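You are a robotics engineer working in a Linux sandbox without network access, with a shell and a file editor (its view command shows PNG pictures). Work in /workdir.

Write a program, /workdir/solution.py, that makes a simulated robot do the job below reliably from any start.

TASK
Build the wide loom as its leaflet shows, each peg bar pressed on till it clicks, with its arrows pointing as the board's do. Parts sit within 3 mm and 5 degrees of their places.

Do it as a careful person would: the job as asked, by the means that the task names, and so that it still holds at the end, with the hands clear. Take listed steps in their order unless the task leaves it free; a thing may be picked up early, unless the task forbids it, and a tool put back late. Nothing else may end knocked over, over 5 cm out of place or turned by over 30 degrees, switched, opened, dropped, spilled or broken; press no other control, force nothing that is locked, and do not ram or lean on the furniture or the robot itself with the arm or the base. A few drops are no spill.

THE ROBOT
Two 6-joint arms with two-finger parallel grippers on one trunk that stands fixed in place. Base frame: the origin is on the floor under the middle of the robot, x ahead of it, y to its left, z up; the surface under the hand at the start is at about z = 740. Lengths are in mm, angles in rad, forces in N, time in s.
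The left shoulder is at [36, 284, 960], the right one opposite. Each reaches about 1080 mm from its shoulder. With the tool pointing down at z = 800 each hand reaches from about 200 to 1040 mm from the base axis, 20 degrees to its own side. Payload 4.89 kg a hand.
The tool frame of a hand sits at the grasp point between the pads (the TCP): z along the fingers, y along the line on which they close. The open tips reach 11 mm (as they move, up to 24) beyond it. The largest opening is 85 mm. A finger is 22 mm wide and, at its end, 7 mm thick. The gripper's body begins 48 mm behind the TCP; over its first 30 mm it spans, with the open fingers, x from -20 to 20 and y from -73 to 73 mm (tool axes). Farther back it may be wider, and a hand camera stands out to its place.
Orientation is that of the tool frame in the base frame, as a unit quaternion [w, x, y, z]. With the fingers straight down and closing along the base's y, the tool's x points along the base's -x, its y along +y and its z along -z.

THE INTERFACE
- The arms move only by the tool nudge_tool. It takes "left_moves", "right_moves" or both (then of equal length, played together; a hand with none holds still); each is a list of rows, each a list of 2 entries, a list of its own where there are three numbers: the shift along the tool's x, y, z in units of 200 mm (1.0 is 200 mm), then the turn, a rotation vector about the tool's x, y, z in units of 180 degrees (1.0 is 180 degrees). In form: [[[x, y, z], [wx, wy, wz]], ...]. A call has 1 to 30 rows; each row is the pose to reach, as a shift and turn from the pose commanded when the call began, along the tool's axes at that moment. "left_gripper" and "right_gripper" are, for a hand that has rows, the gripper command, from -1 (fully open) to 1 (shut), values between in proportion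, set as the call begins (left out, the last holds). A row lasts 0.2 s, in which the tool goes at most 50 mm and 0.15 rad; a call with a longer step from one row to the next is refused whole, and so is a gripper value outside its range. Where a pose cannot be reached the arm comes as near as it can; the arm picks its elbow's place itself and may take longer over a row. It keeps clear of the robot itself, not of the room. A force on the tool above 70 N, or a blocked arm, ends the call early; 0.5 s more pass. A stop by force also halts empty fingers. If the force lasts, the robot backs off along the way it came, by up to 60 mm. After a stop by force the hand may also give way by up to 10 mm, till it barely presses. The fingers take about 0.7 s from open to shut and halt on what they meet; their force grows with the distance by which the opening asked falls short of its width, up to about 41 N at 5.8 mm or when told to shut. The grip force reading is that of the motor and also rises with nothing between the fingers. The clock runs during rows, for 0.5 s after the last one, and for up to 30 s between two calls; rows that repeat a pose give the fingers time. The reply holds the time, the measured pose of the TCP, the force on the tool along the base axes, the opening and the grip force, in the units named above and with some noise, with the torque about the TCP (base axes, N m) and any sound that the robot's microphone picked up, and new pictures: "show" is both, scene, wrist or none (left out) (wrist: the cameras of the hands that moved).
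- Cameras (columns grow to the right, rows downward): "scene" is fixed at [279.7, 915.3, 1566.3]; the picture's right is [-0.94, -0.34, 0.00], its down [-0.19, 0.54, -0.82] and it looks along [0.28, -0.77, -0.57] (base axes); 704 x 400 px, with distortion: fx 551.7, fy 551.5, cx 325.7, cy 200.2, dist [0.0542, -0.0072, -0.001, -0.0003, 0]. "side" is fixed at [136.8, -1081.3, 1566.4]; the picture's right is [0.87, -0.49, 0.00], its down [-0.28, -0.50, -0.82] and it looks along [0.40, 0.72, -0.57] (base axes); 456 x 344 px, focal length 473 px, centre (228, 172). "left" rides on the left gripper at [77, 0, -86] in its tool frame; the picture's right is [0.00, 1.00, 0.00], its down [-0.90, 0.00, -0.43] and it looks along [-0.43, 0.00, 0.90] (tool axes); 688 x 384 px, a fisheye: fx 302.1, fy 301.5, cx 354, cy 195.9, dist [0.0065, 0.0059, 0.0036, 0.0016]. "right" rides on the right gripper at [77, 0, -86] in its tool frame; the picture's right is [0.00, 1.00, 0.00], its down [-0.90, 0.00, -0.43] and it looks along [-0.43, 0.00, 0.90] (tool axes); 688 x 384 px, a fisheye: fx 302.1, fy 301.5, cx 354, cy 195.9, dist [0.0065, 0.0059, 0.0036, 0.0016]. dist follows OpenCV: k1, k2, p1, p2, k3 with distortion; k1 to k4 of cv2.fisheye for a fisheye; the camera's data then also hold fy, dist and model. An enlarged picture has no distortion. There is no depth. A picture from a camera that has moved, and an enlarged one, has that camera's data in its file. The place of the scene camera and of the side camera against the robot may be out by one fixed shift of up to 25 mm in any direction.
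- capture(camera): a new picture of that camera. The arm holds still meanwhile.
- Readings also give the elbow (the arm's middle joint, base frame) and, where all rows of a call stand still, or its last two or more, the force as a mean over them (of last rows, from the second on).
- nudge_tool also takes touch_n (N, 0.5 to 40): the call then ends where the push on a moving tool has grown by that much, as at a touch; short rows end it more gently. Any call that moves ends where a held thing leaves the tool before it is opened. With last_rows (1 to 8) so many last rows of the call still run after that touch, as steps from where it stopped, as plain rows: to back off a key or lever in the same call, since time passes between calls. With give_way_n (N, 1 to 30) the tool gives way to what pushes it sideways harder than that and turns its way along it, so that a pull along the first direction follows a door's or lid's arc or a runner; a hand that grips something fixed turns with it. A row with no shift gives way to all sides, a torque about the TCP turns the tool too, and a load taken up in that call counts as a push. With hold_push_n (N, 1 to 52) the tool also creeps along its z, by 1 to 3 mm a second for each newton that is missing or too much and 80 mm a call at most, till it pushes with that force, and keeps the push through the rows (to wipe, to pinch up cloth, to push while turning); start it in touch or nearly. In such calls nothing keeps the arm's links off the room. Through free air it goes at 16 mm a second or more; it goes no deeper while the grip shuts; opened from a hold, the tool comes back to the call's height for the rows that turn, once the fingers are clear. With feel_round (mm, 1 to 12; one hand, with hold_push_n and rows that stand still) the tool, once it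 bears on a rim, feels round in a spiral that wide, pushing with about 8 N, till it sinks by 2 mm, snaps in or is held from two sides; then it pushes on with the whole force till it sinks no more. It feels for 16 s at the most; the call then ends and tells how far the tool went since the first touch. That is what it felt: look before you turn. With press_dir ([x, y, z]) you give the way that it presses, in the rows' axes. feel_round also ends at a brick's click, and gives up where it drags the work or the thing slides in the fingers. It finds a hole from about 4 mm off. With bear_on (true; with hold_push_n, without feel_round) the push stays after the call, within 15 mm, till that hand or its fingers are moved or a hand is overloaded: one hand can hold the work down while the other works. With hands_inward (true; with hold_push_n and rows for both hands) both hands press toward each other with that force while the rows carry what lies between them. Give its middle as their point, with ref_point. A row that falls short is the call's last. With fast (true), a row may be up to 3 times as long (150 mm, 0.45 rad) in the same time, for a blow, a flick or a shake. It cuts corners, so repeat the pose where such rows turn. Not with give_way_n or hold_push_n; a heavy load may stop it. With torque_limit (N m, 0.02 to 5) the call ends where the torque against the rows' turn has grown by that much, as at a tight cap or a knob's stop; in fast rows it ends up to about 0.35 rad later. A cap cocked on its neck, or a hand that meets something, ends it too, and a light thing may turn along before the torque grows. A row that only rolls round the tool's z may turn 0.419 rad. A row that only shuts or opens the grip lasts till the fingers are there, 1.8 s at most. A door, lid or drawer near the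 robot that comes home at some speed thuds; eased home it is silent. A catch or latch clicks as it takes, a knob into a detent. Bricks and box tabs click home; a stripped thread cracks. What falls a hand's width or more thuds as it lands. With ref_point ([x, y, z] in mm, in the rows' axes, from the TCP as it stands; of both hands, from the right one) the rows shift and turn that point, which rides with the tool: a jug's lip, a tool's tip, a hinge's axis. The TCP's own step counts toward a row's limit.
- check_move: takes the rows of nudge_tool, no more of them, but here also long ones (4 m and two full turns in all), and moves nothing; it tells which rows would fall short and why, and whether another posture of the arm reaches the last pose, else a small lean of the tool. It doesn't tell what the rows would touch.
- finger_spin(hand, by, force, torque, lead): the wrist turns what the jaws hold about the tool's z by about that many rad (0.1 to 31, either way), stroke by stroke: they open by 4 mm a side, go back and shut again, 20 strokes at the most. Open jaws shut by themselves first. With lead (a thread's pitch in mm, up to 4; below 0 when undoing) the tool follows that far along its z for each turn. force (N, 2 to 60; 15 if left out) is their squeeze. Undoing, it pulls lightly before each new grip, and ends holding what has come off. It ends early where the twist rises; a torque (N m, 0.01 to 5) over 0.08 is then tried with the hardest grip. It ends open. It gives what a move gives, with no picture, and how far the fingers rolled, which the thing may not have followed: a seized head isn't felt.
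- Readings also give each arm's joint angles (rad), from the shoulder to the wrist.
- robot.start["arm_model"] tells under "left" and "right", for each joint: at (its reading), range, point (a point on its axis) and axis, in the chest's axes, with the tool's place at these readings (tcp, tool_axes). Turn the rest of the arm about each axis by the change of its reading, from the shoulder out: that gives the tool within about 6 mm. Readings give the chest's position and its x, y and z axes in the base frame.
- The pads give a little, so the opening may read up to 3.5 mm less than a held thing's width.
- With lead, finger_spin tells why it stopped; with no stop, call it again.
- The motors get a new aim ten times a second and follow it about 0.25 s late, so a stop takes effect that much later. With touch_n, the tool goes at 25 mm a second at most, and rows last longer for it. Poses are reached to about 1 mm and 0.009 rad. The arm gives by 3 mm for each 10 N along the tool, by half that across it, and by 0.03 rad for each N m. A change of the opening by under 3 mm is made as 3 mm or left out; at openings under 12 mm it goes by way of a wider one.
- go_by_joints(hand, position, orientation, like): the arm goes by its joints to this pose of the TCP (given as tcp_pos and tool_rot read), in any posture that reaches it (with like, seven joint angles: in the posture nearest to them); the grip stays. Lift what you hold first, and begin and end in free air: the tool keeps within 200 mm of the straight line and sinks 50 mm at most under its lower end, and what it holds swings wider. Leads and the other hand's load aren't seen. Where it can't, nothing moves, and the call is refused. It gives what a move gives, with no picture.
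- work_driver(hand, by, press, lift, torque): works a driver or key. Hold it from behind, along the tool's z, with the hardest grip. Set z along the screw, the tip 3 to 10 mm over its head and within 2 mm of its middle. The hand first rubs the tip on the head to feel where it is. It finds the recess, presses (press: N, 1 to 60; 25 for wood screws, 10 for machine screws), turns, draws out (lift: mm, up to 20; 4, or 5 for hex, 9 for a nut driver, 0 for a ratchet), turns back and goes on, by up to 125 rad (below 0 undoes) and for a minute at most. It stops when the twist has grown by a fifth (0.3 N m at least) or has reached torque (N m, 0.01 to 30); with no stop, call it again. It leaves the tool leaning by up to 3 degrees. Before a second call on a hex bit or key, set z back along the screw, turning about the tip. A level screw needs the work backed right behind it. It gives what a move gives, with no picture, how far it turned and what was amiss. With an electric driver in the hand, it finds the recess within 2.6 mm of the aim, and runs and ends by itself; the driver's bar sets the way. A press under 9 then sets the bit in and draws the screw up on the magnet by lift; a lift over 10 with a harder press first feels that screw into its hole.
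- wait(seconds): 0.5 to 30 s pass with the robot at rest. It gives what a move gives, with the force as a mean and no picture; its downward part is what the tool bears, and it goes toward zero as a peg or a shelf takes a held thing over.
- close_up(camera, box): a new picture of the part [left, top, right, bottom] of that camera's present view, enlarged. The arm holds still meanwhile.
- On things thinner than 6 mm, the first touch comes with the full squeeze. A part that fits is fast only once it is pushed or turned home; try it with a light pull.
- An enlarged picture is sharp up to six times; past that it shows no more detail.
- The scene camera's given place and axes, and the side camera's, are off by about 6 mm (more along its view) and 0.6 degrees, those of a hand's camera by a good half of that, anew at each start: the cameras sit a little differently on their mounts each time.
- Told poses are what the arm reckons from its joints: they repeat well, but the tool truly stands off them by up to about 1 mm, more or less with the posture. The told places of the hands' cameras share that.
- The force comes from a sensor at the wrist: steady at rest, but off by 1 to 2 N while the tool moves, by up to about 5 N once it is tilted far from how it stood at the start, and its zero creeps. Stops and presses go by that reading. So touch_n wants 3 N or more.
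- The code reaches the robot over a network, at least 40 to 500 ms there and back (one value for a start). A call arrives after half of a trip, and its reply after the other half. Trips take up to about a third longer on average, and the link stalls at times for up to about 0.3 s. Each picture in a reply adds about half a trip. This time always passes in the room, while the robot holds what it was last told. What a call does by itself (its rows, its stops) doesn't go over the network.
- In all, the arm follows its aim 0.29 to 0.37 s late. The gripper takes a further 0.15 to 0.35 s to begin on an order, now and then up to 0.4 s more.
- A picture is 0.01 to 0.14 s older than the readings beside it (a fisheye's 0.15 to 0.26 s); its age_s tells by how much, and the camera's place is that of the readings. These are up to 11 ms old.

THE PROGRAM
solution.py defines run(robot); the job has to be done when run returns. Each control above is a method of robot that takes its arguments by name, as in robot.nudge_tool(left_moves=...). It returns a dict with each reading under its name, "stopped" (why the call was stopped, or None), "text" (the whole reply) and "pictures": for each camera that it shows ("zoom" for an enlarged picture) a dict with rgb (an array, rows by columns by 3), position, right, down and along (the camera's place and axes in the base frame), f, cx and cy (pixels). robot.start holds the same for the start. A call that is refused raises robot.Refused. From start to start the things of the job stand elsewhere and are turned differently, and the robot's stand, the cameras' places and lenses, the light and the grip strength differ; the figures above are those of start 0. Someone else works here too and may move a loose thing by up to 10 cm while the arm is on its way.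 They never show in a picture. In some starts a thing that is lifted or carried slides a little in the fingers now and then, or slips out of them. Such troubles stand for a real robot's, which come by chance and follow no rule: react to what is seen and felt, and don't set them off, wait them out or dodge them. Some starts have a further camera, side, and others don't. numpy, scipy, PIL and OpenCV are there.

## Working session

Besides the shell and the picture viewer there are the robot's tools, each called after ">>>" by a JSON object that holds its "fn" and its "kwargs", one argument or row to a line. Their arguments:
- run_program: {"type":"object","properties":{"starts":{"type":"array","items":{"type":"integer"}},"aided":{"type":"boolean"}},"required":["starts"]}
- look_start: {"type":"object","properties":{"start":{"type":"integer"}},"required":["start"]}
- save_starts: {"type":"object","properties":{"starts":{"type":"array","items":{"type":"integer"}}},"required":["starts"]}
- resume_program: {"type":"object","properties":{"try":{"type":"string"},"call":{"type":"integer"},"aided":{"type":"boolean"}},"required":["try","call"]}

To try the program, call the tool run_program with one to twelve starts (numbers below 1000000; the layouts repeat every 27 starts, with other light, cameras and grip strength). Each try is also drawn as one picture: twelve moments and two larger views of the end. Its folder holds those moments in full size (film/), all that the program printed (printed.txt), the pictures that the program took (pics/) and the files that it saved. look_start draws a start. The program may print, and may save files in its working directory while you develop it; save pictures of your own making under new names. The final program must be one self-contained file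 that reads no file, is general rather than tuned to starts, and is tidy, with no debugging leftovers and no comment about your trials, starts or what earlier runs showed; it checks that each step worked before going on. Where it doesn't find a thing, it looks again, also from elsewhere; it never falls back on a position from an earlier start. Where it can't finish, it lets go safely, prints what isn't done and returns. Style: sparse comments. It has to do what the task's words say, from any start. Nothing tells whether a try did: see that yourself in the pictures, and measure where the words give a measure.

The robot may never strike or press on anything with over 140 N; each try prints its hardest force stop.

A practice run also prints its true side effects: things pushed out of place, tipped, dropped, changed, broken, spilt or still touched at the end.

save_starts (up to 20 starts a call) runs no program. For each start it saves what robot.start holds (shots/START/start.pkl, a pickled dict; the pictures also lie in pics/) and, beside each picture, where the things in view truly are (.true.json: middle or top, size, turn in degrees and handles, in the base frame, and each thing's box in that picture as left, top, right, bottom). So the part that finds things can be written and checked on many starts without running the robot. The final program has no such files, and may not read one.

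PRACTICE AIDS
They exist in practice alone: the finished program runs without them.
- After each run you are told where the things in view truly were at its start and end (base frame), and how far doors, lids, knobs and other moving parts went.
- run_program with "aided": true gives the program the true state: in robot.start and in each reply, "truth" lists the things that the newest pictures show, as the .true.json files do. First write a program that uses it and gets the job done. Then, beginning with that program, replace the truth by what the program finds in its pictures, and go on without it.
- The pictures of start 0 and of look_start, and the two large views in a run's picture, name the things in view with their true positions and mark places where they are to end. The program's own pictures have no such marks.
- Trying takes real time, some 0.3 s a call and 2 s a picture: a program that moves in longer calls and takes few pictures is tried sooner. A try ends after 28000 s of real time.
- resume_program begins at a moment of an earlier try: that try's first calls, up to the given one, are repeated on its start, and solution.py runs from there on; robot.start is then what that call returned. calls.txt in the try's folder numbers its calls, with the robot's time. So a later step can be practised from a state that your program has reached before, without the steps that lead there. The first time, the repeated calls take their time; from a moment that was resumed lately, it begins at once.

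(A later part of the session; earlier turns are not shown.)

```bash
cd /workdir; sed -n 1230,1710p solution.py
```

```text
    # moving

    def travel(self, goal):
        """Takes the hand over the things on the table, and round the leaflets, to a pose above the goal."""
        arm, self.aim = self.arm, goal
        start, end = arm.raised(arm.pose), arm.raised(goal)
        back = [shift(min(600 - pose[0, 3], 0)) @ pose for pose in (start, end)]

        def margin(pose):
            reach = arm.posture(pose)[0]
            return min(reach, self.surroundings.clearance(arm.balls(pose, arm.gap, arm.load)), 12) if self.surroundings else reach

        for stops in ([start, end], [start, back[0], end], [start, back[1], end], [start, *back, end]):
            path = [arm.raised(pose) for a, b in zip(stops, stops[1:]) for pose in arm.between(a, b)]
            if min(map(margin, path)) > min(margin(start), margin(end)) - 0.5:
                break
        arm.move(start, *path)

    def lower(self, goal):
        if self.arm.feel(goal, 7, 4) and self.arm.pose[2, 3] > goal[2, 3] + 1.5:
            raise Trouble('something is in the way')

    def park(self):
        self.travel(shift(450, 500 * self.arm.side, 1050) @ DOWN)

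    def use(self, arm):
        if arm is not self.arm:
            self.park()
            self.arm = arm

    # looking

    def survey(self):
        views = []
        for arm in self.arms:
            self.use(arm)
            for x, lean in SURVEY_VIEWS:
                self.travel(shift(x, 230 * arm.side, 1050) @ turn_y(lean) @ DOWN)
                views.append((arm, arm.view()))
            arm.white = table_white(views[-2][1])
            for _, view in views[-2:]:
                view.rgb /= arm.white
        self.overheads = [Overhead(view) for _, view in views]
        self.board = find_board(self.overheads)
        self.remap()
        for arm in self.arms[::-1]:
            self.calibrate(arm)
        for arm, view in views:
            view.set_mount(arm.mount)
        self.overheads = [Overhead(view) for _, view in views]
        for overhead in self.overheads:
            self.note_parts(overhead)
        self.remap()
        self.fresh = []
        self.lookouts = [(point, False) for point in SEARCH_POINTS]

    def remap(self):
        self.ever_seen += self.loose + self.loom
        self.surroundings = Surroundings(self.overheads, self.ever_seen)

    def uncover(self, overheads):
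        if any(self.surroundings.hides(part) for part in self.loose if part not in self.ever_seen):
            self.overheads += overheads
            self.remap()

    def calibrate(self, arm):
        for _ in range(3):
            if self.board is None or self.board_lost:
                self.search_board()
            self.use(arm)
            views = []
            for twist, z, x, y in CALIBRATION_VIEWS:
                pose = shift(*self.board[:2, 3] + (x, y * arm.side), TABLE_Z + z) @ turn_z(-arm.side * twist) @ DOWN
                if arm.posture(pose)[0] > 10 and self.surroundings.clearance(arm.balls(pose, arm.gap)) > 15:
                    self.travel(pose)
                    views.append(arm.view())
            mount, board, agreement = calibrate(views, self.board)
            if agreement > 0.8:
                arm.mount, self.board = mount, board
                return
            self.board_lost = True
        raise Stuck('the cameras could not be calibrated on the board')

    def look_at(self, point, distance=130, twists=(0, 45, -45, 90, -90), arm=None):
        """Takes a picture of that place from above, and notes what it shows."""
        free = [self.arm] if self.arm.load else [arm] if arm else self.arms
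        choice = self.viewpoint(point, distance, free, twists)
        if not choice:
            return None
        self.use(choice.arm)
        self.travel(choice.pose)
        if not self.arm.load and self.arm.gap < 60:
            self.arm.grip(73)
        view = self.arm.view()
        if self.arm.load:
            view.hidden |= cv2.dilate(view.mask([self.arm.held.corners]), disc(25))
        overhead = Overhead(view)
        self.note_board(overhead)
        if not self.board_lost:
            self.note_parts(overhead)
            self.uncover([overhead])
        return overhead

    def note_board(self, overhead):
        if self.board is not None and not self.board_lost:
            pose, agreement, count = fit_loom(overhead.view, self.board, self.fitted, (4, 2))
            if count < 70 or (agreement > 0.5 and close(pose, self.board, 5, 2)):
                return
        board = find_board([overhead], self.fitted)
        self.board_lost = board is None
        if not self.board_lost:
            self.board = board

    def note_parts(self, overhead):
        for part in [part for part in self.loose if is_gone(overhead, part)]:
            self.forget(part)
        for part in find_parts(overhead, sorted({slot.kind for slot in self.empty_slots})):
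            same = [old for old in self.loose if overlap(old, part)]
            if not self.on_board(part) and all(part.mark > old.mark * (1 if old in self.fresh else 0.5) for old in same):
                self.loose = [old for old in self.loose if old not in same] + [part]
                self.fresh.append(part)

    def forget(self, part):
        self.loose.remove(part)
        self.start_search(part.middle[:2])

    def start_search(self, near):
        """Lookouts are places to look at, and whether to study them from several sides."""
        sweep = sorted(SEARCH_POINTS, key=lambda point: np.linalg.norm(point - near))
        around = [near + step for step in ((-120, 0), (0, 120), (0, -120), (120, 0))]
        self.lookouts = [(near, True)] + [(point, False) for point in sweep[:6]] + [(point, True) for point in around]
        self.lookouts += [(point, False) for point in sweep[6:]] + [(self.board[:2, 3], True)]

    def search(self):
        """One more look for the parts that aren't accounted for."""
        point, closely = self.lookouts.pop(0)
        self.searches += 1
        if closely:
            self.study(point)
        else:
            self.look_at(point, 190, np.roll((0, 60, -60), self.searches))

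    def study(self, point, may_follow=True):
        """Looks at a place from three sides, to find what has fallen there whichever way it lies."""
        missing, known = self.missing, list(self.loose)
        choice = self.viewpoint(point, 160, self.arms)
        if not choice:
            return
        overheads = [self.look_at(point, 160, (twist, 0.6 * twist, twist + 30), choice.arm) for twist in (100, 0, -100)]
        overheads = list(filter(None, overheads))
        if len(overheads) < 2 or self.board_lost:
            return
        for part in [part for part in self.loose if part.kind in missing and not any(overlap(part, old) for old in known)]:
            if fit_anyhow(overheads, part, (2, 1.2), ON_TABLE)[0].mark < 0.65:
                self.loose.remove(part)
        for kind in self.missing:
            part = locate(overheads, kind, point, self.loose + self.loom)
            if part and may_follow and np.linalg.norm(part.middle[:2] - point) > 80:
                return self.study(part.middle[:2], False)
            if part:
                part.mark = 4.0
                self.loose.append(part)
                self.fresh.append(part)
        self.uncover(overheads)

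    def search_board(self):
        self.board_lost = True
        near = (650, 0) if self.board is None else self.board[:2, 3]
        for point in [near] + sorted(SEARCH_POINTS, key=lambda point: np.linalg.norm(point - near)):
            self.look_at(point, 230)
            if not self.board_lost:
                return self.remap()
        raise Stuck('the board was not found')

    @property
    def missing(self):
        held = [self.arm.load] if self.arm.load else []
        return collections.Counter(slot.kind for slot in self.empty_slots) - collections.Counter(part.kind for part in self.loose + held)

    # handling

    @property
    def holding(self):
        return Plan(0, self.arm, self.arm.held, self.grasp._replace(pose=inverse(self.arm.load.pose)))

    def pick(self, plan):
        _, arm, part, grasp = plan
        self.use(arm)
        self.fresh = []
        self.travel(part.pose @ grasp.pose)
        arm.grip(grasp.opening)
        self.lower(shift(z=32) @ self.aim)
        view = arm.view(part.corners, 25)
        screens = [other.corners for other in self.loose if other is not part and spacing(part, other) < 60]
        seen, agreement = refit(view, part, (4, 2.5, 1.5, 1), screens)
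        if agreement < (0.4 if self.on_board(part) else 0.5) or wrong_way(view, seen):
            self.forget(part)
            raise Trouble('a part does not lie as it was seen')
        replan = abs(seen.roll - part.roll) > 5
        part.pose = seen.pose
        if replan:
            return self.fresh.append(part)
        part.mark, approach = 0, part.pose @ shift(z=grasp.sidestep) @ grasp.pose
        arm.settle(shift(z=30) @ approach, [(0, 0, 0)], 0.7)
        self.lower(approach)
        if grasp.use == DRAG:
            return self.drag(part, grasp.slide)
        if grasp.sidestep:
            arm.feel(part.pose @ grasp.pose, 5)
        load = part.moved(inverse(arm.pose))
        arm.grip(0)
        if not grasp.width - (3 if part.upright or part.on_side else 11) < arm.gap < grasp.width + 3:
            arm.grip(grasp.opening)
            raise Trouble('the fingers did not get hold of a part')
        self.loose.remove(part)
        arm.load, arm.load_gap, self.grasp, self.taken = load, arm.gap, grasp, part
        arm.move(shift(z=12) @ arm.pose, step=6)

    def drag(self, part, slide):
        arm = self.arm
        self.dragged += 1
        self.mishaps.append(self.aim)
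        part.pose = shift(*slide) @ part.pose
        self.forget(part)
        if arm.feel(shift(z=-8) @ arm.pose, 4):
            arm.send(arm.between(arm.pose, shift(*slide) @ arm.pose, 3), hold_push_n=4)
        arm.move(shift(z=20) @ arm.pose, step=10)

    def deliver(self):
        """Takes the held part to its place on the loom or, if it can't go there as it is held, to a spot on the table."""
        goal = self.seat(self.holding, self.room()) if self.grasp.use == FIT else NOWHERE
        if goal is NOWHERE:
            self.put_down(self.free_spot())
        else:
            self.install(goal)

    def free_spot(self):
        """The held part as it is to be put down; at worst, that is where it was taken from."""
        goal = self.spot(self.holding, self.room())
        return self.taken if goal is NOWHERE else Part(self.arm.load.kind, goal.pose)

    def put_down(self, part):
        goal = part.pose @ inverse(self.arm.load.pose)
        self.travel(goal)
        self.lower(shift(z=15) @ goal)
        self.arm.feel(shift(z=-5) @ goal, 5)
        self.loose.append(part.settled)
        if abs(part.roll) > 120:
            self.topple(part)
        self.release()

    def topple(self, part):
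        """Lets go of a part that lies on its back, and rolls it onto its side with a rising stroke of one pad."""
        arm, way = self.arm, part.across * np.sign(part.roll)
        arm.grip(self.grasp.opening)
        touch = shift(*way * ((arm.gap - arm.load_gap) / 2 + 1)) @ arm.pose
        arm.move(touch, shift(*14 * way + 16 * UP) @ touch, step=3)

    def release(self):
        self.arm.grip(self.grasp.opening)
        self.arm.move(self.arm.pose @ shift(z=-18), step=7)

    def regrasp(self, reason):
        self.grasp = self.grasp._replace(use=FETCH)
        raise Trouble(reason)

    def sight(self, reaches):
        """Measures the held part and the loom in one picture."""
        arm = self.arm
        view = arm.view()
        pose, agreement, _ = fit(view, arm.held, reaches, IN_FINGERS, arm.pose[:3, :3])
        if agreement < 0.6 or wrong_way(view, Part(arm.load.kind, pose)):
            self.regrasp('a part does not sit in the fingers as it should')
        arm.load.pose = inverse(arm.pose) @ pose
        skew = np.degrees(rotvec(arm.load.pose @ self.grasp.pose))
        if np.hypot(skew[0], skew[2]) > 2.8 or abs(skew[1]) > 10:
            self.aim = None
            self.regrasp('a part has slid in the fingers')
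        pose, agreement, _ = fit_loom(view, self.board, self.fitted, reaches, [arm.held.corners])
        if agreement < 0.55:
            self.board_lost = True
            raise Trouble('the board is not where it was')
        self.board = pose

    def install(self, goal):
        arm, rail = self.arm, goal.slot.kind == 'rail'

        def above(height):
            return shift(z=height) @ self.board @ goal.pose @ inverse(arm.load.pose)

        self.heard['snap'] = 0
        self.travel(above(0))
        self.sight((6, 4, 2, 1.2))
        arm.move(arm.raised(above(0)))
        self.lower(above(14))
        for offset in AIMS:
            self.sight((3, 2, 1, 1))
            aside = shift(*self.board[:3, :2] @ offset)
            arm.settle(aside @ above(13 if rail else 11), apply(arm.load.pose, [(-50, 0, 0), (50, 0, 0)]), 0.7)
            arm.feel(aside @ above(-5), 7, 1.0)
            if arm.pose[2, 3] - above(0)[2, 3] < (2.5 if rail else 3.4):
                break
            arm.move(above(14), step=7)
        else:
            self.regrasp('a part does not go into its place')
        self.start_search(arm.pose[:2, 3])
        self.release()
        if rail:
            self.check_rail(goal.slot)
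        elif not self.press(goal.slot):
            self.doubts.append('a %s bar did not click' % goal.slot.kind)
        print('Fitted part %d of %d (%s)' % (len(self.fitted), len(LEAFLET), goal.slot.kind))

    def check_rail(self, slot):
        rail = slot.moved(self.board)
        pose, agreement, _ = fit(self.arm.view(), rail, (3, 2, 1))
        if agreement < 0.6 or not close(pose, rail.pose, 3, 2):
            raise Trouble('a rail does not lie on its pins')
        self.fitted.append(slot)

    def press_poses(self, slot):
        return [self.board @ slot.pose @ shift(-0.5, 0, BAR_HEIGHT + tip_reach(0)) @ turn_z(side) @ DOWN for side in (-90, 90)]

    def press(self, slot):
        """Presses on a bar's pegs with the shut fingers, harder each time, till it clicks. Tells whether it did."""
        arm, heard = self.arm, self.heard
        top = min(self.press_poses(slot), key=lambda pose: apart(pose, arm.pose)[1])
        if not heard['snap']:
            arm.move(shift(z=20) @ top)
            arm.grip(0)
            touched = arm.feel(shift(z=-8) @ top, 7, 2.0)
            if not heard['snap'] and not (touched and -2.5 < arm.pose[2, 3] - top[2, 3] < 4):
                raise Trouble('a bar does not sit on its studs')
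        self.fitted.append(slot)
        for force in PRESSES:
            if not heard['snap']:
                arm.feel(shift(z=-6 - 0.45 * force) @ top, force)
        for peg in (0, -20, 20):
            if not heard['snap']:
                arm.move(shift(z=10) @ arm.pose, top @ shift(0, peg, -10))
                arm.feel(top @ shift(0, peg, 10), 10)
                arm.send([arm.pose] * 12, hold_push_n=52)
                arm.move(shift(z=25) @ arm.pose, step=10)
        arm.move(shift(z=25) @ top, step=10)
        return heard['snap'] > 0

    def mend(self):
        """After bars were heard to pop off: those seen out of place count as loose; failing that, all are pressed on again."""
        bars = [slot for slot in self.fitted if slot.kind != 'rail']
        displaced = [slot for slot in self.misplaced() if slot in bars]
        for slot in displaced or bars[::-1]:
            if self.heard['pop']:
                self.heard['pop'] -= 1
                self.fitted.remove(slot)
                self.start_search(slot.moved(self.board).middle[:2])
                if not displaced:
                    arm, top = min(itertools.product(self.arms, self.press_poses(slot)), key=lambda way: way[0].strain(way[1]))
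                    self.use(arm)
                    self.travel(top)
                    self.heard['snap'] = 0
                    self.heard['pop'] += not self.press(slot)
        if self.heard['pop'] and not displaced:
            self.heard['pop'] = 0
            self.doubts.append('a bar may have come loose')

    # the whole job

    def judge_loom(self, twist):
        """For each fitted part, how well a new picture shows it in its place."""
        if self.board_lost:
            self.search_board()
        overhead = self.look_at(self.board[:2, 3], 170, (twist, 0.6 * twist, twist + 30))
        if self.board_lost:
            raise Trouble('the board is not where it was')
        scores = np.zeros(len(self.fitted))
        if overhead:
            self.board = fit_loom(overhead.view, self.board, self.fitted, (4, 2, 1))[0]
            parts = self.loom[1:]
            for index, part in enumerate(parts):
                screens = [bar.corners for bar in parts if bar.kind != 'rail' and bar is not part]
                freedom = UNTURNED if part.kind == 'rail' else ON_TABLE  # the bars hide too much of a rail to tell its turn
                pose, agreement, _ = fit(overhead.view, part, (3, 2, 1), freedom, screens=screens)
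                scores[index] = agreement * close(pose, part.pose, 3, 5)
        return scores

    def misplaced(self):
        """The fitted parts that are not seen in their places from any of three sides, the worst first."""
        scores = self.judge_loom(0)
        for twist in (100, -100):
            if (scores < 0.4).any():
                scores = np.maximum(scores, self.judge_loom(twist))
        return [self.fitted[index] for index in np.argsort(scores) if scores[index] < 0.4]

    def inspect(self):
        self.doubts += ['a %s part is not seen to be in its place' % slot.kind for slot in self.misplaced()]

    def step(self):
        if self.board_lost:
            self.search_board()
        elif self.arm.load:
            self.deliver()
        elif self.missing and self.lookouts:
            self.search()
        elif self.heard['pop'] and not any(map(self.on_board, self.loose)):
            self.mend()
        else:
            self.take_next()

    def take_next(self):
        plan = self.next_plan()
        if not plan:
            return self.look_afresh()
        if plan.part in self.fresh:
            return self.pick(plan)
        self.look_at(plan.part.middle[:2], arm=plan.arm)
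        if plan.part not in self.loose or self.board_lost:
            return
        if plan.part.mark:
            self.fresh.append(plan.part)
        else:
            self.forget(plan.part)

    def look_afresh(self):
        """Forgets the parts that are wanted but can't be got at, so that they are searched for anew."""
        kind = self.open_slots[0].kind
        self.dead_ends += 1
        if self.dead_ends > 3:
            raise Stuck('no further %s part can be found and got hold of' % kind)
        self.start_search(self.board[:2, 3])
        for part in [part for part in self.loose if part.kind == kind]:
            self.overheads += filter(None, [self.look_at(part.middle[:2], 160)])
        for part in [part for part in self.loose if part.kind == kind]:
            self.forget(part)
        self.remap()

    def withdraw(self):
        if self.arm.load:
            self.put_down(self.free_spot())
        self.park()

    def recover(self):
        arm, self.fresh = self.arm, []
        if arm.load and arm.gap < arm.load_gap - 5:
            arm.load = None
            self.start_search(arm.pose[:2, 3])
        elif self.aim is not None:
            self.mishaps.append(self.aim)

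    def persist(self, action, attempts=4):
        """Tries an action till it goes through without trouble."""
        for _ in range(attempts):
            try:
                return action()
            except (Trouble, self.robot.Refused) as trouble:
                print('Trying again:', trouble)
                self.recover()
        raise Stuck('a step failed again and again')

    def build(self):
        self.persist(self.survey)
        for _ in range(300):
            if not self.empty_slots and not self.heard['pop']:
                return self.persist(self.inspect)
            self.persist(self.step, 12)
        raise Stuck('too many attempts')


def run(robot):
    job = Job(robot)
    for stage in (job.build, lambda: job.persist(job.withdraw)):
        try:
            stage()
        except Exception as reason:  # whatever ends the job, the hand still lets go and withdraws
            job.doubts.append(str(reason))
    for kind, count in collections.Counter(slot.kind for slot in job.empty_slots).items():
        job.doubts.append('%s parts not fitted: %d' % (kind, count))
    print('Not done: ' + '; '.join(job.doubts) if job.doubts else 'The loom is built.')
```

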